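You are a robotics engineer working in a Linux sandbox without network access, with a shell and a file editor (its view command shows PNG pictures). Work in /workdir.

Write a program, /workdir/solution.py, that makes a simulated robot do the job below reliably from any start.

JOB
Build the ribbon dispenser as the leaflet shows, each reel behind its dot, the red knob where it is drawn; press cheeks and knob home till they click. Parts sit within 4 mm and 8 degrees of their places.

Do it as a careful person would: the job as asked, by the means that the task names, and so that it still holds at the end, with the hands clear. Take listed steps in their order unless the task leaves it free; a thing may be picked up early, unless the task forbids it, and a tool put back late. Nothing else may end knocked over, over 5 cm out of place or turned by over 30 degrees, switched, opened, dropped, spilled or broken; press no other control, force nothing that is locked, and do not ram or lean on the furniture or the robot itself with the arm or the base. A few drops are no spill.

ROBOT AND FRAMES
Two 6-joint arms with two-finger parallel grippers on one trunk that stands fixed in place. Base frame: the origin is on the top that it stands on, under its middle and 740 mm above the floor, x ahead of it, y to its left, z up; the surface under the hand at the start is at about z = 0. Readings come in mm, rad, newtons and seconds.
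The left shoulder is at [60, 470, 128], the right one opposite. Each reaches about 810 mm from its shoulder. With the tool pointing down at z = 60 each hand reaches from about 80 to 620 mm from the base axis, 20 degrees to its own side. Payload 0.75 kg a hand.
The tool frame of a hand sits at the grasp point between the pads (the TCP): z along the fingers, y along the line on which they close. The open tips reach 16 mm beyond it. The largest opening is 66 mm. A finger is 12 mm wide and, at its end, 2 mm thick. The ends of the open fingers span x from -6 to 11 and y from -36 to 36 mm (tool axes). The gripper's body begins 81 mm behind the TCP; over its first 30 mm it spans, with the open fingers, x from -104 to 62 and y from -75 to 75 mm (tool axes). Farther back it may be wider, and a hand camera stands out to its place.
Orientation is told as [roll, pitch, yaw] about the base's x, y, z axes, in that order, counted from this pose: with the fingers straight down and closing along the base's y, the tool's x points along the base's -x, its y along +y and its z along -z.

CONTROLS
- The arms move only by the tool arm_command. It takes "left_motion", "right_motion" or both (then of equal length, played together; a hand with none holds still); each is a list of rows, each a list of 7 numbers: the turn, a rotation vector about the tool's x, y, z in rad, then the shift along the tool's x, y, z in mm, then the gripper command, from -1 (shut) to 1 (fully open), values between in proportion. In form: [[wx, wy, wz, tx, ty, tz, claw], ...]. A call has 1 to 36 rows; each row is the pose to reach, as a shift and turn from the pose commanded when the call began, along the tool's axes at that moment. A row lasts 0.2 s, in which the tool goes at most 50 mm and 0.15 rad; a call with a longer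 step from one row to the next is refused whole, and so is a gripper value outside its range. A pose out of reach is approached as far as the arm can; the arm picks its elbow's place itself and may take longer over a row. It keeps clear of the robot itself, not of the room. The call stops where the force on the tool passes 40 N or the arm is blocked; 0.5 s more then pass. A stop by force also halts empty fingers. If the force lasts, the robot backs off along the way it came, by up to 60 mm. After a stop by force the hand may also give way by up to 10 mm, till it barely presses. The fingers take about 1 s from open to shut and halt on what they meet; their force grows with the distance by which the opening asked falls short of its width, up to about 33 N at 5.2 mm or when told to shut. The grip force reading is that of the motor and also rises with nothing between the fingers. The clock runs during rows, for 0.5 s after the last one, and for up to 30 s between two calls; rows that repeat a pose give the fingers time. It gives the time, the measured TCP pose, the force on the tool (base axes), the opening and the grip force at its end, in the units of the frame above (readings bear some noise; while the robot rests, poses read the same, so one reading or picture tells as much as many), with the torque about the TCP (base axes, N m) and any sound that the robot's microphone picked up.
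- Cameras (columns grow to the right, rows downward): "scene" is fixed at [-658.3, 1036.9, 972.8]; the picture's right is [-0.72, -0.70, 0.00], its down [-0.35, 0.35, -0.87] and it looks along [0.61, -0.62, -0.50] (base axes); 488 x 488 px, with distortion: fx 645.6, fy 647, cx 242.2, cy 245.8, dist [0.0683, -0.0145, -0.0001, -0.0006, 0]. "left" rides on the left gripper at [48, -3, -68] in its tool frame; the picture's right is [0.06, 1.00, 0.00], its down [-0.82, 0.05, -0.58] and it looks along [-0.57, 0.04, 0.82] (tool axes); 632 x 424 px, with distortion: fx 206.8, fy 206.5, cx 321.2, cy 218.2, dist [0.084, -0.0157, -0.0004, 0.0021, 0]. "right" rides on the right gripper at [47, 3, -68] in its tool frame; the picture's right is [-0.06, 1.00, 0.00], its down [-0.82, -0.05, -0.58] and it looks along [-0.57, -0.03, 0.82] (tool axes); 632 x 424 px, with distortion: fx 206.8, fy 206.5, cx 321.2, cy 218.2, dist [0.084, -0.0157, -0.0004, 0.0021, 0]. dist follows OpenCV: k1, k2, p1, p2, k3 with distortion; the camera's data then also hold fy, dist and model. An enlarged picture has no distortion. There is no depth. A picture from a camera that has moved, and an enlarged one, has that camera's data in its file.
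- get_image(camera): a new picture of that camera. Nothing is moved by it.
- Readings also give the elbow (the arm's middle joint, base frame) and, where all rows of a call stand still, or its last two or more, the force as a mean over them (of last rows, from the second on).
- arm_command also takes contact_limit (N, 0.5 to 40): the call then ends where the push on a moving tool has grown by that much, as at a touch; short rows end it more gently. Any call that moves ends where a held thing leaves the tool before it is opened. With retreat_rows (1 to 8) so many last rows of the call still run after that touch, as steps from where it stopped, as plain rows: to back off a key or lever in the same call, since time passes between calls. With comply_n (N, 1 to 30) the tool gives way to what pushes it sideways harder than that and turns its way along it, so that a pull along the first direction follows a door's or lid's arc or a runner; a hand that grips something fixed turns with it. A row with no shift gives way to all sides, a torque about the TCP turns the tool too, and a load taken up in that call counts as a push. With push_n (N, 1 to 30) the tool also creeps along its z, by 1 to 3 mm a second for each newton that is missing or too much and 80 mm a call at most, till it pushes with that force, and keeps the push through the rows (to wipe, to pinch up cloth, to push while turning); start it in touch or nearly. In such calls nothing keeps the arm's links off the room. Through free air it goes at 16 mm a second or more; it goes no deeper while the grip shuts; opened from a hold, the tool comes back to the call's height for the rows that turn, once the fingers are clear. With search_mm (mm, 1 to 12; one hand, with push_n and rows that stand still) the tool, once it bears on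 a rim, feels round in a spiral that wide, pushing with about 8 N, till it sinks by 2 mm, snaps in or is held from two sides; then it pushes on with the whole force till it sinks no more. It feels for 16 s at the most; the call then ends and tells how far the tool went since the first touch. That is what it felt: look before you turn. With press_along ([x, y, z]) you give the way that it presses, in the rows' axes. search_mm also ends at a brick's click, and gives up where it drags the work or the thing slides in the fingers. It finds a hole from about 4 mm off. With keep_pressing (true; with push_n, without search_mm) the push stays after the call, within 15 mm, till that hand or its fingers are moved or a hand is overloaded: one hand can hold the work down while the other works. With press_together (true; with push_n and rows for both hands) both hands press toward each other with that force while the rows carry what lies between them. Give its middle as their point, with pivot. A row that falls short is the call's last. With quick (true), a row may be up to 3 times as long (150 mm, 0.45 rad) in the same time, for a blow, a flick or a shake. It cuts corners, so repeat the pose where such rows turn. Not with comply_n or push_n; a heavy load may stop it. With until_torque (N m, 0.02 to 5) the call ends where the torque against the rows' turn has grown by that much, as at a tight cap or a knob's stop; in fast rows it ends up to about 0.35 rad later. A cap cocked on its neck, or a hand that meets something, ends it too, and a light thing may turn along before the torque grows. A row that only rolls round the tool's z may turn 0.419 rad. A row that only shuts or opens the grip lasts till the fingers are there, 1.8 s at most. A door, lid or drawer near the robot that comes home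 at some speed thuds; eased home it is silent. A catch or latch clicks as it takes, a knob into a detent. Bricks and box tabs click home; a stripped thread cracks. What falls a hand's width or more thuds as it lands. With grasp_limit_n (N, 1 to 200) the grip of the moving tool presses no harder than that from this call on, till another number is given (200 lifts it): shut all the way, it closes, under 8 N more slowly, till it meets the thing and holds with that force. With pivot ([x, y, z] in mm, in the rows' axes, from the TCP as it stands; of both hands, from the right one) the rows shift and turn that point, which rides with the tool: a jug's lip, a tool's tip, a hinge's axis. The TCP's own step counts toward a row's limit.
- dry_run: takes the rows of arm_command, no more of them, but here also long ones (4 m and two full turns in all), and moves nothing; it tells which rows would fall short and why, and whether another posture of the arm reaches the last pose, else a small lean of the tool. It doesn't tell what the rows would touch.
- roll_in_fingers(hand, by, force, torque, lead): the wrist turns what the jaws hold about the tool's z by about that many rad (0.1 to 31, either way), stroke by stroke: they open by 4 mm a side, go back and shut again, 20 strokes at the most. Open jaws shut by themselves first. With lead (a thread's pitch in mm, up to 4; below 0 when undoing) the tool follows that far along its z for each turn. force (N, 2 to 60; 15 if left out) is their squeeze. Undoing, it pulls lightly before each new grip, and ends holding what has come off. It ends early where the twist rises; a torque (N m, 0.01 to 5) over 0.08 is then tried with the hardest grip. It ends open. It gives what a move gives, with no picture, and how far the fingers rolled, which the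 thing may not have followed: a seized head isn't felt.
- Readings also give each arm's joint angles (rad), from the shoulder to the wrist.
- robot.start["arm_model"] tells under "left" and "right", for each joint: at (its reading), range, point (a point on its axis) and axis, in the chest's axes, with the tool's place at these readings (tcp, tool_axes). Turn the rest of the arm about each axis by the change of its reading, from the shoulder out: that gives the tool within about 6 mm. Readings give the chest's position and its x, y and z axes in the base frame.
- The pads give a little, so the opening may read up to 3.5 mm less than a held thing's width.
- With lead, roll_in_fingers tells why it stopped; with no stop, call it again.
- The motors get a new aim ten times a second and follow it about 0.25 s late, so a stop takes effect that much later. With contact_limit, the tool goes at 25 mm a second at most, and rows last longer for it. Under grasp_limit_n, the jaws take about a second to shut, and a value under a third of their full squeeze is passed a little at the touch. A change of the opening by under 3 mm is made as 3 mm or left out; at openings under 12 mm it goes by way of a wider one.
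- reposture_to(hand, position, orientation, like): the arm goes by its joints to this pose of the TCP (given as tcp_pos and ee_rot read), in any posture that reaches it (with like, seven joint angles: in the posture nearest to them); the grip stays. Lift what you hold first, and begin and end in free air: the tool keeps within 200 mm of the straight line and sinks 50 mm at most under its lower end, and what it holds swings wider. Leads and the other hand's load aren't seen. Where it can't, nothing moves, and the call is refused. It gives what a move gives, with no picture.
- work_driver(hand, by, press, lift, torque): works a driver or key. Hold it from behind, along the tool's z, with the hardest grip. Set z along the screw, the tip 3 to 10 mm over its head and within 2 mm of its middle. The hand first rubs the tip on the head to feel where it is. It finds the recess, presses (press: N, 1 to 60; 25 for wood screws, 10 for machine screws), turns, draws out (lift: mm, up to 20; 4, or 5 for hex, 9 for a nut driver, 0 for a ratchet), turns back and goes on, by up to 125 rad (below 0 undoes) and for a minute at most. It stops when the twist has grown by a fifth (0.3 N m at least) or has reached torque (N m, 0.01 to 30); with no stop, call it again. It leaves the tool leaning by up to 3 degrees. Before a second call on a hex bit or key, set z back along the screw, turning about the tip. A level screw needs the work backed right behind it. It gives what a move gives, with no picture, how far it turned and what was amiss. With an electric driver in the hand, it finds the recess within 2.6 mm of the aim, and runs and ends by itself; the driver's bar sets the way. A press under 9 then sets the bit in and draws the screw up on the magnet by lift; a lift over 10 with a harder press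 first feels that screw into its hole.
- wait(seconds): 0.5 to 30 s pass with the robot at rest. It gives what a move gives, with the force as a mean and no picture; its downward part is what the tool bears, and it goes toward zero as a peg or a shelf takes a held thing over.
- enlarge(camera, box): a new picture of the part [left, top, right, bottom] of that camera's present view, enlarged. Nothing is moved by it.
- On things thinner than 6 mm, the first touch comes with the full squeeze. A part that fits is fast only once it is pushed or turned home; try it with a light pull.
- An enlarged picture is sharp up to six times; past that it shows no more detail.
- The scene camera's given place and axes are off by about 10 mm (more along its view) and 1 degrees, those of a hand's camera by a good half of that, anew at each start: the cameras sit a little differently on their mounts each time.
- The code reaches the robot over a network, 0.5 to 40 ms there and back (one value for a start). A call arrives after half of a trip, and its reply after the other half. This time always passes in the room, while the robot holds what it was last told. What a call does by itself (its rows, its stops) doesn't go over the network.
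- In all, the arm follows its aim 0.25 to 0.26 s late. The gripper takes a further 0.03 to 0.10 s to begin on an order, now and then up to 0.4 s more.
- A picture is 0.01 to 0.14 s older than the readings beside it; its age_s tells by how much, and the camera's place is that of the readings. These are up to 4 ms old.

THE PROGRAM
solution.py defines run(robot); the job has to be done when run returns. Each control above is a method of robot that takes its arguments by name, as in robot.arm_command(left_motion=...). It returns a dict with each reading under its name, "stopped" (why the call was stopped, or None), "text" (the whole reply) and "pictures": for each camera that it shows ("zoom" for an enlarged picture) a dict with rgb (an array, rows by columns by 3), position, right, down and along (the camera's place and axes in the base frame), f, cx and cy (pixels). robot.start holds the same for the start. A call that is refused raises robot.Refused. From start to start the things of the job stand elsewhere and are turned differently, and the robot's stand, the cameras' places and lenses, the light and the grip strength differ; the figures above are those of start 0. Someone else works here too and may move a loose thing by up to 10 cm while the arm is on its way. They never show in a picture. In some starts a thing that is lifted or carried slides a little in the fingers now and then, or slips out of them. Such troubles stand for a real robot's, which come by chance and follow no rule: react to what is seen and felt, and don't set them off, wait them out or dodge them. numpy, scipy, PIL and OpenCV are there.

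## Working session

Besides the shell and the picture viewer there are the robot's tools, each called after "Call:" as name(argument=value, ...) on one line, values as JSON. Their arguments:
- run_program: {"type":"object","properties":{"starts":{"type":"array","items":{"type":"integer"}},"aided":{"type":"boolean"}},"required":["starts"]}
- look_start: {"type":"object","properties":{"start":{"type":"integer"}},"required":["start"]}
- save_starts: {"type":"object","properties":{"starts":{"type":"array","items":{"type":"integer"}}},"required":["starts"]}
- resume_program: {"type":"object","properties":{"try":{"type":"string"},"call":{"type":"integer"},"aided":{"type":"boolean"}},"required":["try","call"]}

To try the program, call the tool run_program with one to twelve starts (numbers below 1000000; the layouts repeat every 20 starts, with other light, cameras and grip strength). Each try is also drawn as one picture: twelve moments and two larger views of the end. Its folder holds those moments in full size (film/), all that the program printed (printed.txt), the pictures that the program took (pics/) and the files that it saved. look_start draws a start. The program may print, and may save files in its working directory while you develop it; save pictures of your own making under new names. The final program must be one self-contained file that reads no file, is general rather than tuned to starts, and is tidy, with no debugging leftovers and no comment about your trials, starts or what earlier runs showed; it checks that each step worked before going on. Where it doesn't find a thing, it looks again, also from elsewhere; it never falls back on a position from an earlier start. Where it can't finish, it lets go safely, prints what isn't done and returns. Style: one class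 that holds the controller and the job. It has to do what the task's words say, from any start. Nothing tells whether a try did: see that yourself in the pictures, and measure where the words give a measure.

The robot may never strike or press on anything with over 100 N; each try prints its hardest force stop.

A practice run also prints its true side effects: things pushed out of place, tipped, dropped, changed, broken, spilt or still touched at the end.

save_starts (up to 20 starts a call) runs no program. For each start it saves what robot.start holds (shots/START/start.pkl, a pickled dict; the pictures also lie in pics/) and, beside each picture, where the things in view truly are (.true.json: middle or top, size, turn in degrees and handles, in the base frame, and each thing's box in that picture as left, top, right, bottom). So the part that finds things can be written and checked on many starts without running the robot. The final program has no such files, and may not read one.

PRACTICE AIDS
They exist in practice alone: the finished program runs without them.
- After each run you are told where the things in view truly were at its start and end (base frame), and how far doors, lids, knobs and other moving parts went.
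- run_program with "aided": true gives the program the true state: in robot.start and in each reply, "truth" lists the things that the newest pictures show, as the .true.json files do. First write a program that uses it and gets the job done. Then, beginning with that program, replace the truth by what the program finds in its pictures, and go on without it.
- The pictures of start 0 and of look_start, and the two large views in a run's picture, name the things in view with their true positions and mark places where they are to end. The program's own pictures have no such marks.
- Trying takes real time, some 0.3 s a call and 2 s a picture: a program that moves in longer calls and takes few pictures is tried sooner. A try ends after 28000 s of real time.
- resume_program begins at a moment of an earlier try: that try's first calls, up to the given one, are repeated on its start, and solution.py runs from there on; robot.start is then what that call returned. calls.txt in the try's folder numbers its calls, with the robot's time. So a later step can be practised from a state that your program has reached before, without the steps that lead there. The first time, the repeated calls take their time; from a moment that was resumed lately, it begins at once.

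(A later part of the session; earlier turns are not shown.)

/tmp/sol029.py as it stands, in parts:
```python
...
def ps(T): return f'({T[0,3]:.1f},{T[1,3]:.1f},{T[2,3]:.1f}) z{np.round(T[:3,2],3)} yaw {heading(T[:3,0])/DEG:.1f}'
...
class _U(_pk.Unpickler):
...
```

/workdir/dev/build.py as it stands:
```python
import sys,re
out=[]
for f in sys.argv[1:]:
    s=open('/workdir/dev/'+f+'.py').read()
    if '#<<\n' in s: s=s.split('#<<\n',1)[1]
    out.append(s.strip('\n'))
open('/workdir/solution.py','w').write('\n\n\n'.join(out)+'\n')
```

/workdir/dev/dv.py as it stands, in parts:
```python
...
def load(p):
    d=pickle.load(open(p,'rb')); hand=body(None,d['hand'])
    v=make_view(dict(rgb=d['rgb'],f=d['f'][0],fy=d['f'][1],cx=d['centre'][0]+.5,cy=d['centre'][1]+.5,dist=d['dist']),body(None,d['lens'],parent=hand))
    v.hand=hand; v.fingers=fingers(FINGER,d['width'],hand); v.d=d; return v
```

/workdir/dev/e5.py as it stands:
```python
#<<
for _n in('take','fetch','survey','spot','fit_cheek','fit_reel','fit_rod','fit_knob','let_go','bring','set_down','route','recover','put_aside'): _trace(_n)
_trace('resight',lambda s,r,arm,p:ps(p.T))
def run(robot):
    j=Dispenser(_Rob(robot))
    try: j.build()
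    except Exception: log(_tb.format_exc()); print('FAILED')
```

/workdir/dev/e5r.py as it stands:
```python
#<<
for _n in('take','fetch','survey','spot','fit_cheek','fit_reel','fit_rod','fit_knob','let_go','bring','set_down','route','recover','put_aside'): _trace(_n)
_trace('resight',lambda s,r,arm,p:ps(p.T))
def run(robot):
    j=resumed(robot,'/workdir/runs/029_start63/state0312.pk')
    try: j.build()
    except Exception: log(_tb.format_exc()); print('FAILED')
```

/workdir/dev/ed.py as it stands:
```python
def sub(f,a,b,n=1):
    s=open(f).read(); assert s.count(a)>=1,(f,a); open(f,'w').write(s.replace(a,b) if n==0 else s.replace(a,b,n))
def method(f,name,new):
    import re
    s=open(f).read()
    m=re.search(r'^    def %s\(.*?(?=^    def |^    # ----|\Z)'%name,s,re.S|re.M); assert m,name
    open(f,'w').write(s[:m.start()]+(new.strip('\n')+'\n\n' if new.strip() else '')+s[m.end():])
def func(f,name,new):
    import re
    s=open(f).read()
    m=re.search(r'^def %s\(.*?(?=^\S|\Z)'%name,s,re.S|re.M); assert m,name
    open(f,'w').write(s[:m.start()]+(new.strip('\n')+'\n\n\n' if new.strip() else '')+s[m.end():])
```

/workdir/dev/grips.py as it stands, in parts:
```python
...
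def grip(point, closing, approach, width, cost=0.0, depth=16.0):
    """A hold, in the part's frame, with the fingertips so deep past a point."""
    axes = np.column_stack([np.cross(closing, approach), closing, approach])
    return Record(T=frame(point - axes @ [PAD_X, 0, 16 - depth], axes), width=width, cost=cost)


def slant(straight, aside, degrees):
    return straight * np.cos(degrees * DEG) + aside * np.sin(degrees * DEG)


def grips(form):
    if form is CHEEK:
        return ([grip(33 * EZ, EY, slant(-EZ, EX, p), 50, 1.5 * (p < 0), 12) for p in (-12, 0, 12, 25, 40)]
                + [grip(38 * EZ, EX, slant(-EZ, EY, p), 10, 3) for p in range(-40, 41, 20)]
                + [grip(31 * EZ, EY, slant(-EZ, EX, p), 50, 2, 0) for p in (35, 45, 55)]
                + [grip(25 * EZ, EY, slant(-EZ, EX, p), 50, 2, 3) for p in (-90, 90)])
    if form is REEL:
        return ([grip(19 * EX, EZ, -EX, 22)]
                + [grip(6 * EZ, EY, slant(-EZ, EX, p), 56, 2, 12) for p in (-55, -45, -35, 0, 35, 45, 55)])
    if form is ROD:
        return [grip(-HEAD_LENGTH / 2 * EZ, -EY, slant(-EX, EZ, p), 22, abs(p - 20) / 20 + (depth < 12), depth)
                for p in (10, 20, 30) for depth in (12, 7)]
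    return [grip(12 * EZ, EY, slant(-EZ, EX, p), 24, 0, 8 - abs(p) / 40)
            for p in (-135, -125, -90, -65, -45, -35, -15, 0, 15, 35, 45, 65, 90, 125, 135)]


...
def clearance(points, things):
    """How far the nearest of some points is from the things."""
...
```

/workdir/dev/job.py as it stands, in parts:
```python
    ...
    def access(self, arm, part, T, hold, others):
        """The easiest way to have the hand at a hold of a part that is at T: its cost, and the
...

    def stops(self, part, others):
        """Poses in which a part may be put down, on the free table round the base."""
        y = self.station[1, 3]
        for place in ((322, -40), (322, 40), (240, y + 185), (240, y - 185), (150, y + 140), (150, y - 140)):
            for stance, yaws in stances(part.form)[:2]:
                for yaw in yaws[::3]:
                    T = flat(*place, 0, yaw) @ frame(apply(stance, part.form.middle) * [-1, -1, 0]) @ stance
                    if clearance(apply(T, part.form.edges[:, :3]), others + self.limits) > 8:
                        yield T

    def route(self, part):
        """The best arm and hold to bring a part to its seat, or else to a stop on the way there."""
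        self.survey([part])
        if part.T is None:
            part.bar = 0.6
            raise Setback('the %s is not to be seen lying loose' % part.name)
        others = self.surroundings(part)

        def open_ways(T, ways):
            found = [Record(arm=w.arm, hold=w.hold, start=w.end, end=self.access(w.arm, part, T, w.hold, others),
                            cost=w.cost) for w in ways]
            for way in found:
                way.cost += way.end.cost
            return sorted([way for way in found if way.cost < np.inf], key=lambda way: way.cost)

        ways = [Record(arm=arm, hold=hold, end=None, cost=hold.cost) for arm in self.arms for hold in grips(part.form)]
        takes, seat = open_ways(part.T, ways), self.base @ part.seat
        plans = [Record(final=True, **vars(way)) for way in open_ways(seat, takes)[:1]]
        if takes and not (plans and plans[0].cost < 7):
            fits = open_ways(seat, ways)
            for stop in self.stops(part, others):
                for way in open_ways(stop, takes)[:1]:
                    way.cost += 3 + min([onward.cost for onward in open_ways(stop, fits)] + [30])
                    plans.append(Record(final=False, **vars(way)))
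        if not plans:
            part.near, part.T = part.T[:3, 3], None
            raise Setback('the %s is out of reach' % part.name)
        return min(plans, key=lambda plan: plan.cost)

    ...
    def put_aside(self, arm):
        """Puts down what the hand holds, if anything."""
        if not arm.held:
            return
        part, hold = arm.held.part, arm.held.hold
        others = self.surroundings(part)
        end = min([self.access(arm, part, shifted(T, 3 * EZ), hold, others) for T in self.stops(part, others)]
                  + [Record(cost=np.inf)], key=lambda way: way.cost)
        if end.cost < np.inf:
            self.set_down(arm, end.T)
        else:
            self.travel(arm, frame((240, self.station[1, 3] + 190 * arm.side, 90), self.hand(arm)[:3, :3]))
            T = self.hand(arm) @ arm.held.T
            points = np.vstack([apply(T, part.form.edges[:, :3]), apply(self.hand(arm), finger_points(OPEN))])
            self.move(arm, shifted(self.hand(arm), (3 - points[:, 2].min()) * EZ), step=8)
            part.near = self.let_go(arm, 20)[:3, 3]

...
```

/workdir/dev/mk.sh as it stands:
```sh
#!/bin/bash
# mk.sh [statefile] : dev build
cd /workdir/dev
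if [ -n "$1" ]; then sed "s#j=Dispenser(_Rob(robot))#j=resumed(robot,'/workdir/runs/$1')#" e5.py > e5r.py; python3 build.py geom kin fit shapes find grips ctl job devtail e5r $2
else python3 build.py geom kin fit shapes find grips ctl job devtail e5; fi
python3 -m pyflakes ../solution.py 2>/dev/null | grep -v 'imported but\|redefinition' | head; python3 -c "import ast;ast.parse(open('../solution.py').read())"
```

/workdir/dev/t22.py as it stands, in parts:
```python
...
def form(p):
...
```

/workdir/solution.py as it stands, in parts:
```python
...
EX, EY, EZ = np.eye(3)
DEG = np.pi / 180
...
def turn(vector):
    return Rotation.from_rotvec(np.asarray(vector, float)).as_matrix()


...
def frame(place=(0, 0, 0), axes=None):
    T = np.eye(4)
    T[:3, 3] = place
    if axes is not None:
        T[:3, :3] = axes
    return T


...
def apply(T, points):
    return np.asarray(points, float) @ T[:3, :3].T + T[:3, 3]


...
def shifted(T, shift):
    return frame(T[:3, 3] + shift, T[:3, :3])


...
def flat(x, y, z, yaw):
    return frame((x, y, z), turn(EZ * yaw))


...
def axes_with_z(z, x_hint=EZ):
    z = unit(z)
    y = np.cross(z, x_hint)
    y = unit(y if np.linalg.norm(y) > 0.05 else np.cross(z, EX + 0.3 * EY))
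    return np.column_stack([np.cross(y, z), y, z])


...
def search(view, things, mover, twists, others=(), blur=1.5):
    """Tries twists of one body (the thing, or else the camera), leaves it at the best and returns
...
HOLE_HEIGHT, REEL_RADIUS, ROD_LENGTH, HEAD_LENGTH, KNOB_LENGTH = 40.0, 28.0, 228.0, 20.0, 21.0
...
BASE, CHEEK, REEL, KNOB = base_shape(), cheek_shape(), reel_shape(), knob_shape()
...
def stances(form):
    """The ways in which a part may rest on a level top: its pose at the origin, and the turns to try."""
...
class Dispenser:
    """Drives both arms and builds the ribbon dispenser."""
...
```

View /workdir/runs/041_start105/film.png

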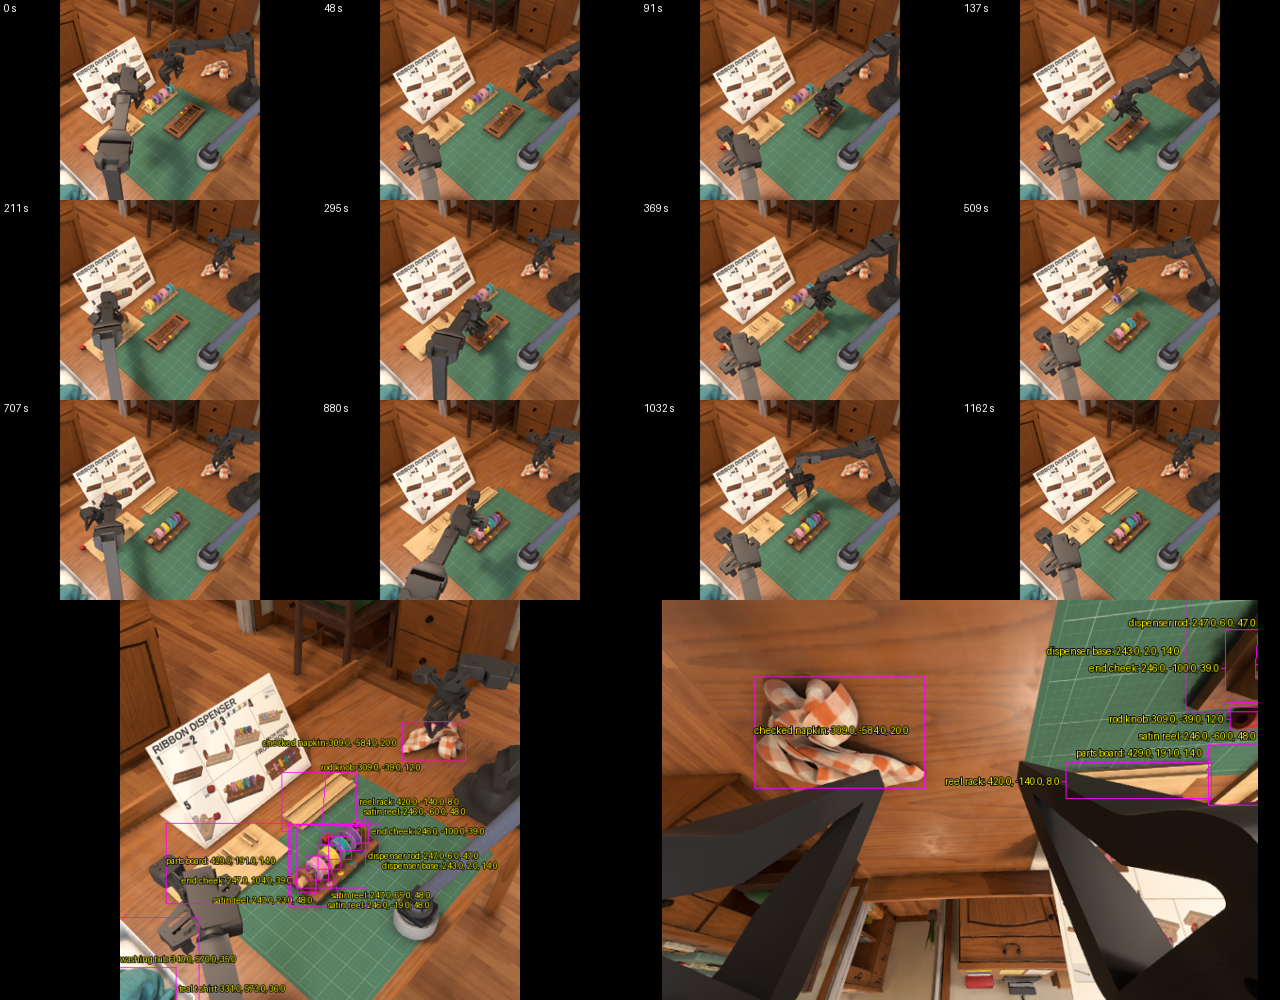

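```bash
cd /workdir/dev && ./mk.sh; cd ../runs; grep -h 'plan knob' 0[2-4]*_start*/out.txt | awk '{print $4}' | sort | uniq -c; grep 'plan knob False' 0[2-4]*_start*/out.txt | cut -c1-200
```

```text
     55 False
     67 True
021_start13/out.txt:[388] plan knob False 4.23 left 24 (458.9,224.6,30.9) z[ 0.02  0.01 -1.  ] yaw 180.0 (325.0,40.0,23.0) z[ 0.  0. -1.] yaw 180.0
023_start41/out.txt:[416] plan knob False 4.23 left 24 (467.3,164.4,31.2) z[ 0.02  0.01 -1.  ] yaw -140.0 (325.0,40.0,23.0) z[ 0.  0. -1.] yaw 180.0
023_start42/out.txt:[392] plan knob False 4.34 left 24 (483.9,189.2,30.7) z[ 0.06 -0.25 -0.97] yaw 99.7 (322.0,-40.0,23.4) z[ 0.04 -0.26 -0.97] yaw 100.0
023_start44/out.txt:[396] plan knob False 4.21 left 24 (468.3,199.1,31.3) z[ 0.02  0.   -1.  ] yaw -140.0 (325.0,40.0,23.0) z[ 0.  0. -1.] yaw 180.0
023_start45/out.txt:[512] plan knob False 3.46 left 24 (483.9,364.3,26.1) z[ 0.17  0.03 -0.98] yaw -89.2 (322.0,35.5,23.0) z[-0. -0. -1.] yaw 90.0
023_start46/out.txt:[360] plan knob False 4.21 left 24 (462.5,178.6,31.9) z[ 0.02  0.01 -1.  ] yaw -150.0 (325.0,40.0,23.0) z[ 0.  0. -1.] yaw 180.0
023_start47/out.txt:[372] plan knob False 4.23 left 24 (481.7,164.2,30.6) z[ 0.02  0.   -1.  ] yaw -90.0 (325.0,40.0,23.0) z[ 0.  0. -1.] yaw 180.0
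023_start49/out.txt:[575] plan knob False 4.22 left 24 (477.4,184.5,30.8) z[ 0.02  0.   -1.  ] yaw 90.0 (325.0,40.0,23.0) z[ 0.  0. -1.] yaw 180.0
024_start50/out.txt:[390] plan knob False 4.21 left 24 (480.1,161.8,31.0) z[ 0.03  0.   -1.  ] yaw 90.0 (325.0,40.0,23.0) z[ 0.  0. -1.] yaw 180.0
024_start51/out.txt:[368] plan knob False 4.22 left 24 (462.5,298.3,30.4) z[ 0.01  0.01 -1.  ] yaw -140.0 (325.0,40.0,23.0) z[ 0.  0. -1.] yaw 180.0
024_start52/out.txt:[391] plan knob False 4.21 left 24 (465.4,247.1,30.8) z[ 0.02  0.01 -1.  ] yaw -140.0 (325.0,40.0,23.0) z[ 0.  0. -1.] yaw 180.0
024_start53/out.txt:[387] plan knob False 4.21 left 24 (457.6,225.3,30.6) z[ 0.01  0.01 -1.  ] yaw 180.0 (325.0,40.0,23.0) z[ 0.  0. -1.] yaw 180.0
024_start53/out.txt:[412] plan knob False 4.23 left 24 (454.5,227.1,30.8) z[ 0.02  0.   -1.  ] yaw -180.0 (325.0,40.0,23.0) z[ 0.  0. -1.] yaw 180.0
024_start54/out.txt:[335] plan knob False 4.21 left 24 (461.5,175.9,31.1) z[ 0.02  0.   -1.  ] yaw -150.0 (325.0,40.0,23.0) z[ 0.  0. -1.] yaw 180.0
024_start55/out.txt:[396] plan knob False 4.21 left 24 (472.3,321.8,27.2) z[ 0.01  0.01 -1.  ] yaw -124.4 (325.0,40.0,23.0) z[ 0.  0. -1.] yaw 180.0
024_start56/out.txt:[385] plan knob False 4.21 left 24 (468.8,248.0,30.5) z[ 0.01  0.   -1.  ] yaw -140.0 (325.0,40.0,23.0) z[ 0.  0. -1.] yaw 180.0
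024_start57/out.txt:[376] plan knob False 4.21 left 24 (461.0,157.1,31.4) z[ 0.02  0.01 -1.  ] yaw -180.0 (325.0,40.0,23.0) z[ 0.  0. -1.] yaw 180.0
024_start58/out.txt:[478] plan knob False 4.22 left 24 (469.3,312.4,30.5) z[ 0.01  0.01 -1.  ] yaw -130.0 (325.0,40.0,23.0) z[ 0.  0. -1.] yaw 180.0
029_start60/out.txt:[410] plan knob False 4.34 left 24 (481.8,314.3,28.1) z[ 0.01  0.01 -1.  ] yaw -90.1 (325.0,40.0,20.0) z[ 0.  0. -1.] yaw 180.0
029_start61/out.txt:[397] plan knob False 4.36 left 24 (466.8,165.0,28.0) z[ 0.02  0.   -1.  ] yaw -140.0 (325.0,40.0,20.0) z[ 0.  0. -1.] yaw 180.0
029_start62/out.txt:[402] plan knob False 4.36 left 24 (486.3,187.9,28.2) z[ 0.14 -0.22 -0.96] yaw 119.8 (322.1,-40.7,20.9) z[ 0.04 -0.26 -0.97] yaw 100.0
029_start63/out.txt:[456] plan knob False 4.47 left 24 (464.6,213.1,26.7) z[-0.03 -0.25 -0.97] yaw -100.2 (325.3,-36.1,19.3) z[-0.17 -0.2  -0.97] yaw -130.0
029_start64/out.txt:[408] plan knob False 4.21 left 24 (467.2,200.4,28.1) z[ 0.02  0.01 -1.  ] yaw -140.0 (325.0,40.0,20.0) z[ 0.  0. -1.] yaw 180.0
029_start65/out.txt:[384] plan knob False 4.37 left 24 (483.4,343.3,24.4) z[ 0.31  0.57 -0.76] yaw -100.9 (323.3,-31.7,19.3) z[-0.16 -0.42 -0.89] yaw -85.4
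029_start67/out.txt:[396] plan knob False 4.45 left 24 (480.2,165.1,26.8) z[ 0.01  0.   -1.  ] yaw -90.0 (325.0,40.0,20.0) z[ 0.  0. -1.] yaw 180.0
029_start69/out.txt:[409] plan knob False 4.22 left 24 (478.9,183.5,28.2) z[ 0.02  0.   -1.  ] yaw 90.0 (325.0,40.0,20.0) z[ 0.  0. -1.] yaw 180.0
031_start63/out.txt:[421] plan knob False 4.21 left 24 (467.1,209.6,27.8) z[ 0.01  0.01 -1.  ] yaw -140.0 (322.5,37.0,20.0) z[ 0.  0. -1.] yaw 100.0
032_start66/out.txt:[391] plan knob False 4.22 left 24 (465.1,179.2,28.2) z[ 0.02  0.01 -1.  ] yaw -140.0 (322.5,37.0,20.0) z[ 0.  0. -1.] yaw 100.0
038_start70/out.txt:[358] plan knob False 4.21 left 24 (479.7,166.6,28.7) z[ 0.02  0.   -1.  ] yaw -90.0 (323.5,37.4,20.0) z[ 0.  0. -1.] yaw 120.0
038_start71/out.txt:[426] plan knob False 4.21 left 24 (463.2,296.9,26.8) z[ 0.01  0.01 -1.  ] yaw -140.0 (322.5,37.0,20.0) z[ 0.  0. -1.] yaw 100.0
038_start72/out.txt:[427] plan knob False 4.21 left 24 (466.8,248.4,27.5) z[ 0.02  0.   -1.  ] yaw -140.0 (322.5,37.0,20.0) z[ 0.  0. -1.] yaw 100.0
038_start73/out.txt:[374] plan knob False 4.22 left 24 (458.1,224.8,27.9) z[ 0.02  0.   -1.  ] yaw -180.0 (322.5,37.0,20.0) z[ 0.  0. -1.] yaw 100.0
038_start74/out.txt:[346] plan knob False 4.21 left 24 (461.6,176.5,28.1) z[ 0.02  0.01 -1.  ] yaw -150.0 (322.5,37.0,20.0) z[ 0.  0. -1.] yaw 100.0
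038_start75/out.txt:[366] plan knob False 4.21 left 24 (470.2,320.6,26.9) z[ 0.01  0.01 -1.  ] yaw -130.1 (322.0,37.0,20.0) z[ 0.  0. -1.] yaw 90.0
038_start76/out.txt:[418] plan knob False 4.21 left 24 (467.9,249.1,27.3) z[ 0.01  0.   -1.  ] yaw -130.0 (322.0,37.0,20.0) z[ 0.  0. -1.] yaw 90.0
038_start77/out.txt:[355] plan knob False 4.21 left 24 (459.3,158.0,28.4) z[ 0.02  0.   -1.  ] yaw 180.0 (322.5,37.0,20.0) z[ 0.  0. -1.] yaw 100.0
038_start78/out.txt:[392] plan knob False 4.22 left 24 (469.9,312.0,25.4) z[ 0.01  0.01 -1.  ] yaw -130.3 (322.5,37.0,20.0) z[ 0.  0. -1.] yaw 100.0
039_start80/out.txt:[415] plan knob False 4.27 left 24 (481.9,313.4,28.0) z[ 0.01  0.01 -1.  ] yaw -90.1 (322.5,37.0,20.0) z[ 0.  0. -1.] yaw 100.0
039_start81/out.txt:[427] plan knob False 4.48 left 24 (468.0,163.4,27.7) z[ 0.01  0.01 -1.  ] yaw -140.0 (322.5,37.0,20.0) z[ 0.  0. -1.] yaw 100.0
039_start82/out.txt:[389] plan knob False 4.36 left 24 (485.0,187.9,28.4) z[ 0.1  -0.24 -0.97] yaw 109.7 (322.1,39.3,20.9) z[ 0.04 -0.26 -0.97] yaw 100.0
039_start83/out.txt:[382] plan knob False 4.21 left 24 (464.8,210.1,27.6) z[ 0.02  0.01 -1.  ] yaw -140.0 (322.5,37.0,20.0) z[ 0.  0. -1.] yaw 100.0
039_start84/out.txt:[380] plan knob False 4.21 left 24 (466.8,200.0,28.0) z[ 0.02  0.01 -1.  ] yaw -140.0 (322.5,37.0,20.0) z[ 0.  0. -1.] yaw 100.0
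039_start85/out.txt:[416] plan knob False 4.38 left 24 (483.0,343.8,24.7) z[ 0.31  0.58 -0.76] yaw -101.0 (323.3,-31.7,19.3) z[-0.16 -0.42 -0.89] yaw -85.4
039_start86/out.txt:[369] plan knob False 4.22 left 24 (463.5,179.6,28.1) z[ 0.02  0.01 -1.  ] yaw -140.0 (324.3,41.9,20.0) z[ 0.  0. -1.] yaw -140.0
039_start87/out.txt:[390] plan knob False 4.42 left 24 (482.8,158.1,27.3) z[ 0.02  0.01 -1.  ] yaw 90.0 (322.5,37.0,20.0) z[ 0.  0. -1.] yaw 100.0
039_start89/out.txt:[397] plan knob False 4.21 left 24 (477.9,183.6,28.0) z[ 0.02  0.   -1.  ] yaw 90.0 (323.5,42.6,20.0) z[ 0.  0. -1.] yaw -120.0
040_start50/out.txt:[364] plan knob False 4.21 left 24 (480.5,161.1,28.0) z[ 0.02  0.   -1.  ] yaw 90.0 (323.5,37.4,20.0) z[ 0.  0. -1.] yaw 120.0
040_start65/out.txt:[389] plan knob False 4.37 left 24 (484.2,343.6,24.5) z[ 0.31  0.57 -0.76] yaw -101.2 (323.3,-31.7,19.3) z[-0.16 -0.42 -0.89] yaw -85.4
040_start90/out.txt:[355] plan knob False 4.21 left 24 (480.3,161.2,28.5) z[ 0.02  0.01 -1.  ] yaw 90.0 (322.5,37.0,20.0) z[ 0.  0. -1.] yaw 100.0
040_start91/out.txt:[385] plan knob False 4.22 left 24 (461.6,297.6,26.9) z[ 0.01  0.01 -1.  ] yaw -140.1 (323.5,42.6,20.0) z[ 0.  0. -1.] yaw -120.0
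040_start92/out.txt:[451] plan knob False 4.21 left 24 (464.8,247.2,27.8) z[ 0.02  0.   -1.  ] yaw -140.0 (322.0,37.0,20.0) z[ 0.  0. -1.] yaw 90.0
040_start93/out.txt:[390] plan knob False 4.28 left 24 (457.3,224.8,27.0) z[ 0.01  0.01 -1.  ] yaw 180.0 (322.5,37.0,20.0) z[ 0.  0. -1.] yaw 100.0
040_start94/out.txt:[331] plan knob False 4.21 left 24 (461.4,174.7,28.3) z[ 0.02  0.   -1.  ] yaw -150.0 (322.5,37.0,20.0) z[ 0.  0. -1.] yaw 100.0
040_start95/out.txt:[388] plan knob False 4.21 left 24 (469.4,319.4,27.6) z[ 0.01  0.01 -1.  ] yaw -130.1 (322.5,37.0,20.0) z[ 0.  0. -1.] yaw 100.0
040_start96/out.txt:[367] plan knob False 4.21 left 24 (469.8,251.2,24.5) z[ 0.01  0.01 -1.  ] yaw -131.3 (322.5,37.0,20.0) z[ 0.  0. -1.] yaw 100.0
```

Call:
run_program(starts=[105])

```text
start 105: the program ran to its end; ended at 809 s after 470 calls; force stops 0; side effects: none; picture: runs/042_start105/film.png
truly, at the start (base frame, mm): dispenser base middle [224.0, -116.0, 14.0], turned 92.0 degrees; satin reel middle [421.0, -168.0, 36.0], turned 180.0 degrees; satin reel middle [421.0, -56.0, 36.0], turned 180.0 degrees; satin reel middle [421.0, -224.0, 36.0], turned 180.0 degrees; satin reel middle [421.0, -112.0, 36.0], turned 180.0 degrees; dispenser rod middle [384.0, 191.0, 27.0], turned 0.0 degrees; end cheek middle [463.0, 170.0, 39.0], turned -90.0 degrees; end cheek middle [463.0, 95.0, 39.0], turned -90.0 degrees; rod knob middle [482.0, 346.0, 14.0], turned -82.0 degrees; reel rack middle [420.0, -140.0, 8.0], turned -90.0 degrees; parts board middle [430.0, 190.0, 14.0], turned -90.0 degrees; dispenser leaflet middle [628.0, -19.0, 133.0], turned -88.0 degrees
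truly, at the end (base frame, mm): dispenser base middle [245.0, 2.0, 14.0], turned -90.0 degrees; satin reel middle [248.0, 65.0, 48.0], turned 0.0 degrees; satin reel middle [248.0, 23.0, 48.0], turned 180.0 degrees; satin reel middle [248.0, -20.0, 48.0], turned -180.0 degrees; satin reel middle [247.0, -62.0, 48.0], turned -180.0 degrees; dispenser rod middle [249.0, 6.0, 47.0], turned 0.0 degrees; end cheek middle [248.0, 104.0, 39.0], turned 90.0 degrees; end cheek middle [248.0, -100.0, 39.0], turned -90.0 degrees; rod knob middle [249.0, -116.0, 47.0], turned 180.0 degrees; teal t-shirt middle [331.0, 573.0, 36.0], its own corners (two of the hem, then the upper outer ends) [[335.0, 494.0, 5.0], [327.0, 566.0, 5.0], [429.0, 622.0, 5.0], [254.0, 518.0, 5.0]], the middle of its top edge [354.0, 657.0, 9.0], 20% lying open; checked napkin middle [309.0, -584.0, 20.0], its own corners [[237.0, -535.0, 1.0], [278.0, -643.0, 1.0], [277.0, -620.0, 38.0], [365.0, -463.0, 3.0]], 22% lying open; washing tub middle [340.0, 570.0, 35.0], turned 0.0 degrees; parts board middle [430.0, 190.0, 14.0], turned -90.0 degrees; reel rack middle [420.0, -140.0, 8.0], turned -90.0 degrees
The ribbon dispenser is built.
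```

```bash
cd /workdir/runs; for d in 042_start105 040_start65 039_start85 029_start65; do echo $d; grep -v '  fit ' $d/out.txt | sed -n '/plan knob False/,$p' | grep 'resight.*knob\|held knob\|plan knob\|open_to\|spot knob' | head -12 | cut -c1-150 | sed 's/  */ /g'; done | head -30; ls 041_start105/pics | wc -l; grep -n 'reposture\|arm_command' 041_start105/calls.txt | sed -n '1p;$p' | cut -c1-200; awk '{print}' 041_start105/calls.txt | sed -n '400,440p' | cut -c1-60 | paste - - - | sed 's/  */ /g'
```

```text
042_start105
[382] plan knob False 4.7 left 24 (486.3,347.2,24.7) z[ 0.1 0.18 -0.98] yaw -98.7 (322.9,42.5,21.0) z[-0.2 -0.54 -0.82] yaw 70.0
[384] < resight left knob (485.0,339.8,5.6) z[0. 0.41 0.91] yaw 78.9
[389] < resight left knob (485.0,339.6,5.9) z[-0. 0.41 0.91] yaw 79.0
[394] < open_to left (0,) -> 22.6 grip 31.4
[396] held knob 0.85 [-0.03 -0.24 0.02 -0.62 -0.04 0.42]
[399] held knob 0.86 [ 0.03 0.09 -0.02 0.26 0.01 3.05]
[402] < open_to left (40,) -> 39.4 grip 0.0
[403] plan knob True 1.21 right 24 (325.8,33.5,17.5) z[-0.29 0.5 -0.82] yaw 120.0 (247.7,-124.9,55.8) z[ 0.01 0.82 -0.57] yaw -90.4
[407] < resight right knob (322.1,39.2,0.4) z[ 0.01 -0.01 1. ] yaw -60.0
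[412] < resight right knob (322.1,39.5,0.5) z[ 0. -0.01 1. ] yaw -60.0
[417] < open_to right (0,) -> 22.6 grip 31.5
[419] held knob 0.93 [ 0.14 -0.41 0.1 -0.5 -0.1 -0.4 ]
040_start65
[389] plan knob False 4.37 left 24 (484.2,343.6,24.5) z[ 0.31 0.57 -0.76] yaw -101.2 (323.3,-31.7,19.3) z[-0.16 -0.42 -0.89] yaw -85.4
[391] < resight left knob (485.5,341.4,6.6) z[-0. 0.45 0.89] yaw 67.7
[396] < resight left knob (485.0,340.5,7.2) z[-0. 0.45 0.89] yaw 67.8
[401] < open_to left (0,) -> 23.0 grip 31.3
[403] held knob 0.82 [-0.05 1.03 0.1 0.6 0.05 -1.39]
[405] held knob 0.75 [ 0.04 0.27 -0.09 0.11 0.03 -0.03]
[411] < open_to left (40,) -> 39.2 grip 0.1
[412] plan knob True 0.65 right 24 (322.0,-35.5,22.3) z[ 0. 0. -1.] yaw -90.0 (248.4,-122.1,58.2) z[-0.17 0. -0.98] yaw 89.4
[416] < resight right knob (320.9,-51.7,12.1) z[0.01 1. 0.01] yaw 89.5
[418] < resight right knob (320.7,-51.6,11.9) z[0.01 1. 0.01] yaw 89.4
[421] < open_to right (0,) -> 23.0 grip 31.2
[423] held knob 0.88 [ 0. 0.49 0.01 0.55 -0.03 -0.47]
039_start85
[416] plan knob False 4.38 left 24 (483.0,343.8,24.7) z[ 0.31 0.58 -0.76] yaw -101.0 (323.3,-31.7,19.3) z[-0.16 -0.42 -0.89] yaw -85.4
[418] < resight left knob (484.2,341.1,6.3) z[0. 0.45 0.9 ] yaw 67.8
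[422] < resight left knob (484.0,340.4,6.6) z[-0. 0.44 0.9 ] yaw 68.0
520
1:1 4.5 s arm_command
612:612 1162.4 s arm_command
400 664.7 s enlarge	401 664.9 s enlarge	402 666.3 s arm_command
403 666.3 s enlarge	404 666.5 s enlarge	405 667.9 s arm_command
406 667.9 s enlarge	407 668.1 s enlarge	408 669.9 s arm_command
409 669.9 s enlarge	410 670.1 s enlarge	411 671.7 s arm_command
412 671.7 s enlarge	413 671.9 s enlarge	414 673.6 s arm_command
415 673.7 s enlarge	416 673.8 s enlarge	417 675.0 s arm_command
418 677.0 s arm_command	419 677.0 s enlarge	420 677.2 s enlarge
421 685.1 s arm_command	422 689.8 s arm_command	423 696.8 s arm_command
424 696.8 s get_image	425 696.9 s enlarge	426 707.2 s arm_command
427 707.2 s enlarge	428 709.0 s arm_command	429 710.4 s arm_command
430 711.7 s arm_command	431 713.1 s arm_command	432 713.1 s enlarge
433 715.7 s arm_command	434 717.1 s arm_command	435 718.4 s arm_command
436 719.8 s arm_command	437 721.7 s arm_command	438 721.8 s enlarge
439 728.8 s arm_command	440 728.8 s enlarge	
```

```bash
cd /workdir/runs/041_start105; sed -n '441,475p' calls.txt | cut -c1-60 | paste - - - - | sed 's/  */ /g; s/arm_command/cmd/g'; ls pics | grep png | tail -75 | head -30 | paste -sd' '; python3 - <<'E'
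import cv2,glob,numpy as np
F=sorted(glob.glob('pics/*.png')); print(len(F))
import json
# list with time
for f in F[-80:-40]:
    j=json.load(open(f[:-4]+'.json')); print(f[5:],np.round(j['position']).astype(int).tolist(),end='; ')
E
```

```text
441 730.4 s cmd	442 731.7 s cmd	443 733.1 s cmd	444 734.4 s cmd
445 736.4 s cmd	446 737.5 s cmd	447 739.5 s cmd	448 747.4 s cmd
449 748.4 s cmd	450 755.0 s cmd	451 755.0 s enlarge	452 756.8 s cmd
453 757.7 s cmd	454 759.8 s cmd	455 759.9 s enlarge	456 766.4 s cmd
457 771.4 s cmd	458 771.4 s enlarge	459 771.7 s enlarge	460 774.7 s cmd
461 774.7 s get_image	462 774.8 s enlarge	463 777.0 s enlarge	464 786.2 s cmd
465 792.4 s cmd	466 792.4 s enlarge	467 793.7 s cmd	468 796.3 s cmd
469 796.3 s enlarge	470 802.7 s cmd	471 807.6 s cmd	472 807.7 s enlarge
473 807.9 s enlarge	474 813.1 s cmd	475 818.4 s cmd	
526_zoom.png 529_zoom.png 530_zoom.png 534_right.png 535_zoom.png 536_zoom.png 539_left.png 540_zoom.png 541_zoom.png 543_zoom.png 544_zoom.png 547_right.png 548_zoom.png 549_zoom.png 553_zoom.png 554_zoom.png 557_right.png 558_zoom.png 559_zoom.png 562_left.png 563_zoom.png 564_zoom.png 565_zoom.png 567_zoom.png 568_zoom.png 571_right.png 572_zoom.png 573_zoom.png 577_zoom.png 578_zoom.png
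260
517_zoom.png [319, -34, 222]; 520_zoom.png [179, 206, 258]; 521_zoom.png [179, 206, 258]; 524_right.png [273, -158, 290]; 525_zoom.png [273, -158, 290]; 526_zoom.png [273, -158, 290]; 529_zoom.png [178, 206, 260]; 530_zoom.png [178, 206, 260]; 534_right.png [179, -54, 289]; 535_zoom.png [179, -54, 289]; 536_zoom.png [179, -54, 289]; 539_left.png [230, 107, 268]; 540_zoom.png [230, 107, 268]; 541_zoom.png [230, 107, 268]; 543_zoom.png [180, 204, 260]; 544_zoom.png [180, 204, 260]; 547_right.png [270, -167, 290]; 548_zoom.png [270, -167, 290]; 549_zoom.png [270, -167, 290]; 553_zoom.png [177, 206, 260]; 554_zoom.png [177, 206, 260]; 557_right.png [179, -51, 288]; 558_zoom.png [179, -51, 288]; 559_zoom.png [180, -51, 288]; 562_left.png [230, 108, 268]; 563_zoom.png [230, 108, 268]; 564_zoom.png [230, 108, 268]; 565_zoom.png [230, 108, 268]; 567_zoom.png [180, 203, 260]; 568_zoom.png [180, 203, 260]; 571_right.png [270, -168, 291]; 572_zoom.png [270, -168, 291]; 573_zoom.png [270, -168, 291]; 577_zoom.png [178, 206, 260]; 578_zoom.png [178, 206, 260]; 581_right.png [179, -50, 286]; 582_zoom.png [179, -50, 286]; 583_zoom.png [179, -50, 287]; 584_zoom.png [180, -50, 287]; 587_left.png [229, 107, 268]; 
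```

```bash
cd /workdir/runs/041_start105; python3 - <<'E'
import cv2,glob,numpy as np
ims=[]
for n in (432,438,440,451,455,463):
    im=cv2.resize(cv2.imread(glob.glob(f'pics/{n}_*.png')[0]),(379,254)); cv2.putText(im,str(n),(5,18),0,.6,(0,255,255),2); ims.append(im)
cv2.imwrite('/workdir/pics/m.png',np.vstack([np.hstack(ims[:3]),np.hstack(ims[3:])]))
E
```

```text
Traceback (most recent call last):
  File "<stdin>", line 4, in <module>
IndexError: list index out of range
```

View /workdir/pics/m.png

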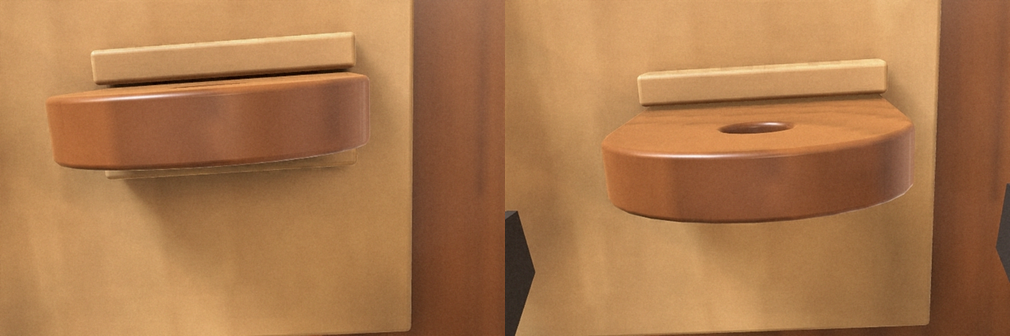

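```bash
cd /workdir/runs/041_start105; ls pics | grep png | awk -F_ '$1>=420 && $1<=470' | paste -sd' '; python3 - <<'E'
import cv2,glob,numpy as np
F=[f for f in sorted(glob.glob('pics/*.png')) if 432<=int(f[5:8])<=470]
ims=[]
for f in F[:9]:
    im=cv2.resize(cv2.imread(f),(316,212)); cv2.putText(im,f[5:8],(5,18),0,.6,(0,255,255),2); ims.append(im)
while len(ims)%3: ims.append(ims[0]*0)
cv2.imwrite('/workdir/pics/m.png',np.vstack([np.hstack(ims[i:i+3]) for i in range(0,len(ims),3)]))
E
```

```text
420_zoom.png 421_zoom.png 423_zoom.png 424_zoom.png 426_zoom.png 427_zoom.png 429_zoom.png 430_zoom.png 432_zoom.png 433_zoom.png 435_zoom.png 436_zoom.png 438_zoom.png 439_zoom.png 442_zoom.png 443_zoom.png 445_zoom.png 446_zoom.png 448_zoom.png 449_zoom.png 451_zoom.png 452_zoom.png 454_zoom.png 455_zoom.png 457_zoom.png 458_zoom.png 460_zoom.png 461_zoom.png 464_zoom.png 465_zoom.png 469_left.png 470_zoom.png
```

View /workdir/pics/m.png

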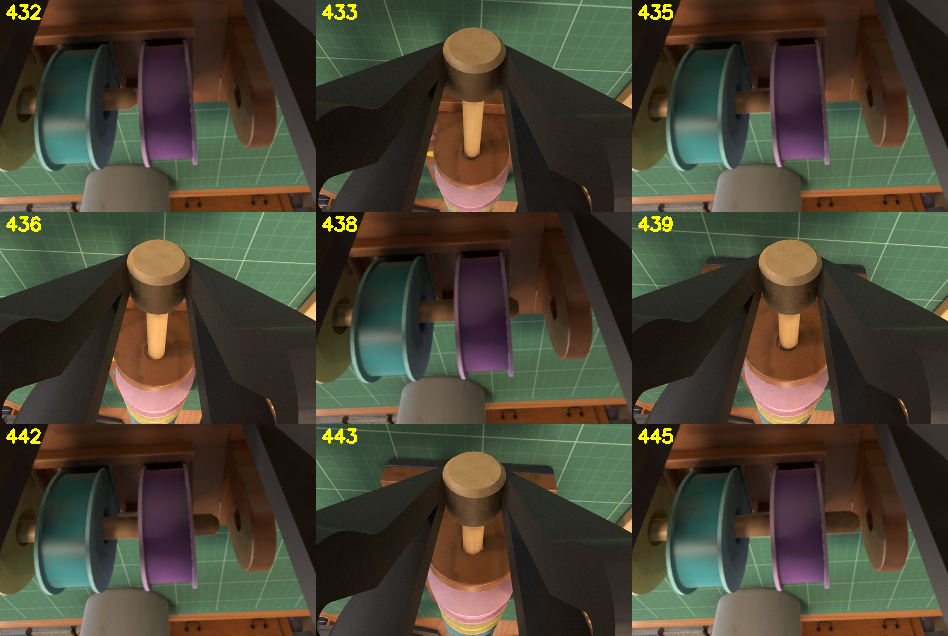

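```bash
cd /workdir/runs/041_start105; python3 - <<'E'
import cv2,glob,numpy as np,json
F=[f for f in sorted(glob.glob('pics/*.png')) if 477<=int(f[5:8])<=512]
print([f[5:8] for f in F])
ims=[]
for f in F[:9]:
    im=cv2.resize(cv2.imread(f),(316,212)); cv2.putText(im,f[5:8],(5,18),0,.6,(0,255,255),2); ims.append(im)
while len(ims)%3: ims.append(ims[0]*0)
cv2.imwrite('/workdir/pics/m.png',np.vstack([np.hstack(ims[i:i+3]) for i in range(0,len(ims),3)]))
E
```

```text
['478', '484', '486', '498', '502', '505', '506', '508', '509', '510']
```

View /workdir/pics/m.png

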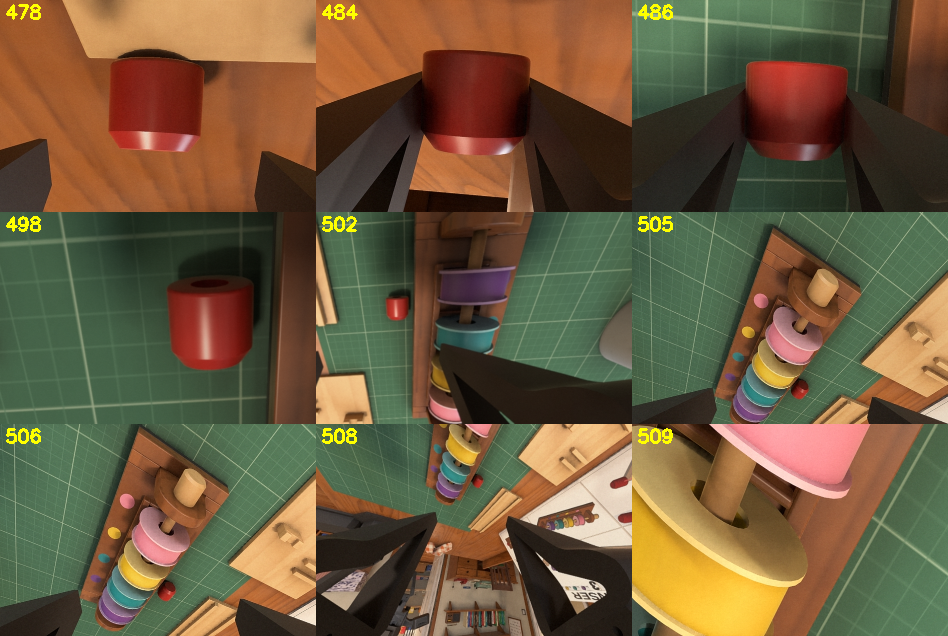

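```bash
cd /workdir/dev && python3 - <<'E'
from ed import *
method('job.py','stops','''
    def stops(self, part, others):
        """Poses in which a part may be put down on the free table round the base, each with a cost that is
        higher if the part can roll, and higher still if it would soon meet something then."""
        y, bounds = self.station[1, 3], others + self.limits
        for place in ((322, -40), (322, 40), (240, y + 185), (240, y - 185), (150, y + 140), (150, y - 140)):
            for stance, yaws in stances(part.form)[:2]:
                for yaw in yaws[::3]:
                    T = flat(*place, 0, yaw) @ frame(apply(stance, part.form.middle) * [-1, -1, 0]) @ stance
                    points, roll = apply(T, part.form.edges[:, :3]), np.cross(T[:3, 2], EZ) * (part.form is not CHEEK)
                    if clearance(points, bounds) > 8:
                        tight = clearance(np.vstack([points + 25 * roll, points - 25 * roll]), bounds) < 8
                        yield T, np.linalg.norm(roll) * (1.5 + 2 * tight)
''')
sub('job.py','''            for stop in self.stops(part, others):
                for way in open_ways(stop, takes)[:1]:
                    way.cost += 3 + min(''','''            for stop, risk in self.stops(part, others):
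                for way in open_ways(stop, takes)[:1]:
                    way.cost += 3 + risk + min(''')
sub('job.py','''        end = min([self.access(arm, part, shifted(T, 3 * EZ), hold, others) for T in self.stops(part, others)]
                  + [Record(cost=np.inf)], key=lambda way: way.cost)
        if end.cost < np.inf:''','''        ends = [(self.access(arm, part, shifted(T, 3 * EZ), hold, others), risk) for T, risk in self.stops(part, others)]
        end, _ = min(ends + [(Record(cost=np.inf), 0)], key=lambda pair: pair[0].cost + pair[1])
        if end.cost < np.inf:''')
sub('grips.py','''    return [grip(12 * EZ, EY, slant(-EZ, EX, p), 24, 0, 8 - abs(p) / 40)
            for p in (-135, -125, -90, -65, -45, -35, -15, 0, 15, 35, 45, 65, 90, 125, 135)]
''','''    return ([grip(12 * EZ, EY, slant(-EZ, EX, p), 24, 0, 8 - abs(p) / 40)
             for p in (-135, -125, -90, -65, -45, -35, -15, 0, 15, 35, 45, 65, 90, 125, 135)]
            + [grip(KNOB_LENGTH / 2 * EZ, side * EZ, -EX, KNOB_LENGTH, 3, 7) for side in (-1, 1)])
''')
E
./mk.sh; grep -H "STATE \['knob'\]" ../runs/042_start105/out.txt ../runs/040_start65/out.txt | head -4
cat > t50.py <<'E'
import sys,os,re,time,importlib.util,numpy as np
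os.makedirs('/tmp/w',exist_ok=True); os.chdir('/tmp/w')
sp=importlib.util.spec_from_file_location('sol','/workdir/solution.py'); S=importlib.util.module_from_spec(sp); sp.loader.exec_module(S)
globals().update({k:v for k,v in vars(S).items() if not k.startswith('__')})
def state(run,name):
    n=int(re.search(r"\[(\d+)\] STATE \['%s'\]"%name,open(f'/workdir/runs/{run}/out.txt').read())[1])
    j=Dispenser.__new__(Dispenser); j.__dict__.update(_U(open(f'/workdir/runs/{run}/state{n:04d}.pk','rb')).load()); return j
def show(j,part,T,lab=''):
    part.T=T; t=time.time()
    try: p=j.route(part); print(lab,p.final,round(p.cost,1),p.arm.name,p.hold.width,'->',ps(p.end.T),round(time.time()-t,1),'s'); return p
    except Setback as e: print(lab,e)
if __name__=='__main__':
    j=state('042_start105','knob')
    for z in((0,.41,.91),(0,.45,.89),(0.05,.38,.92)): show(j,j.knob,frame((485,340,6),axes_with_z(z)),'tilted')
    for x in (309,305):
        for yaw in (0,20,45,70,90,135,180,270):
            show(j,j.knob,flat(x+2,-39,0,yaw*DEG)@frame((-10.5,0,12),turn(EY*90*DEG)),f'lying {x} {yaw}')
    for yaw in (90,270): show(j,j.knob,flat(182,-39,0,yaw*DEG)@frame((-10.5,0,12),turn(EY*90*DEG)),f'near side {yaw}')
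    for yaw in (0,180): show(j,j.knob,flat(245,-132,0,yaw*DEG)@frame((-10.5,0,12),turn(EY*90*DEG)),f'end {yaw}')
E
python3 t50.py
```

```text
../runs/042_start105/out.txt:[377] STATE ['knob']
../runs/042_start105/out.txt:[448] STATE ['knob']
../runs/040_start65/out.txt:[384] STATE ['knob']
../runs/040_start65/out.txt:[454] STATE ['knob']
tilted False 4.7 left 24 -> (322.0,-40.0,0.0) z[0. 0. 1.] yaw 50.0 3.5 s
tilted False 4.6 left 24 -> (322.0,-40.0,0.0) z[0. 0. 1.] yaw 50.0 3.7 s
tilted False 4.7 left 24 -> (322.0,40.0,0.0) z[0. 0. 1.] yaw -110.0 3.5 s
lying 309 0 True 0.4 right 24 -> (247.8,-107.3,48.2) z[-0.01 -1.    0.  ] yaw -179.8 0.3 s
lying 309 20 True 0.5 right 24 -> (247.8,-107.3,48.2) z[-0.01 -1.    0.  ] yaw -179.8 0.3 s
lying 309 45 the knob is out of reach
lying 309 70 False 8.1 right 21.0 -> (229.5,-187.0,12.0) z[1. 0. 0.] yaw -90.0 3.6 s
lying 309 90 False 8.0 right 21.0 -> (229.5,-187.0,12.0) z[1. 0. 0.] yaw -90.0 3.5 s
lying 309 135 the knob is out of reach
lying 309 180 True 0.9 right 24 -> (247.8,-107.3,48.2) z[-0.01 -1.    0.  ] yaw -179.8 0.2 s
lying 309 270 False 8.0 right 21.0 -> (229.5,-187.0,12.0) z[1. 0. 0.] yaw 151.1 3.5 s
lying 305 0 True 0.4 right 24 -> (247.8,-107.3,48.2) z[-0.01 -1.    0.  ] yaw -179.8 0.2 s
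lying 305 20 True 1.8 right 24 -> (247.8,-107.3,48.2) z[-0.01 -1.    0.  ] yaw -179.8 0.2 s
lying 305 45 the knob is out of reach
lying 305 70 False 9.7 right 21.0 -> (229.5,-187.0,12.0) z[1. 0. 0.] yaw 151.1 1.5 s
lying 305 90 False 8.0 right 21.0 -> (229.5,-187.0,12.0) z[1. 0. 0.] yaw -90.0 3.7 s
lying 305 135 the knob is out of reach
lying 305 180 True 1.2 right 24 -> (247.8,-107.3,48.2) z[-0.01 -1.    0.  ] yaw -179.8 0.2 s
lying 305 270 False 8.0 right 21.0 -> (229.5,-187.0,12.0) z[1. 0. 0.] yaw 151.1 3.8 s
near side 90 False 8.1 left 21.0 -> (311.5,-40.0,12.0) z[1. 0. 0.] yaw 90.0 2.5 s
near side 270 False 8.3 left 21.0 -> (311.5,-40.0,12.0) z[1. 0. 0.] yaw 90.0 2.5 s
end 0 False 8.0 right 21.0 -> (229.5,-187.0,12.0) z[1. 0. 0.] yaw 151.1 2.0 s
end 180 False 8.0 right 21.0 -> (229.5,-187.0,12.0) z[1. 0. 0.] yaw 151.1 2.0 s
```

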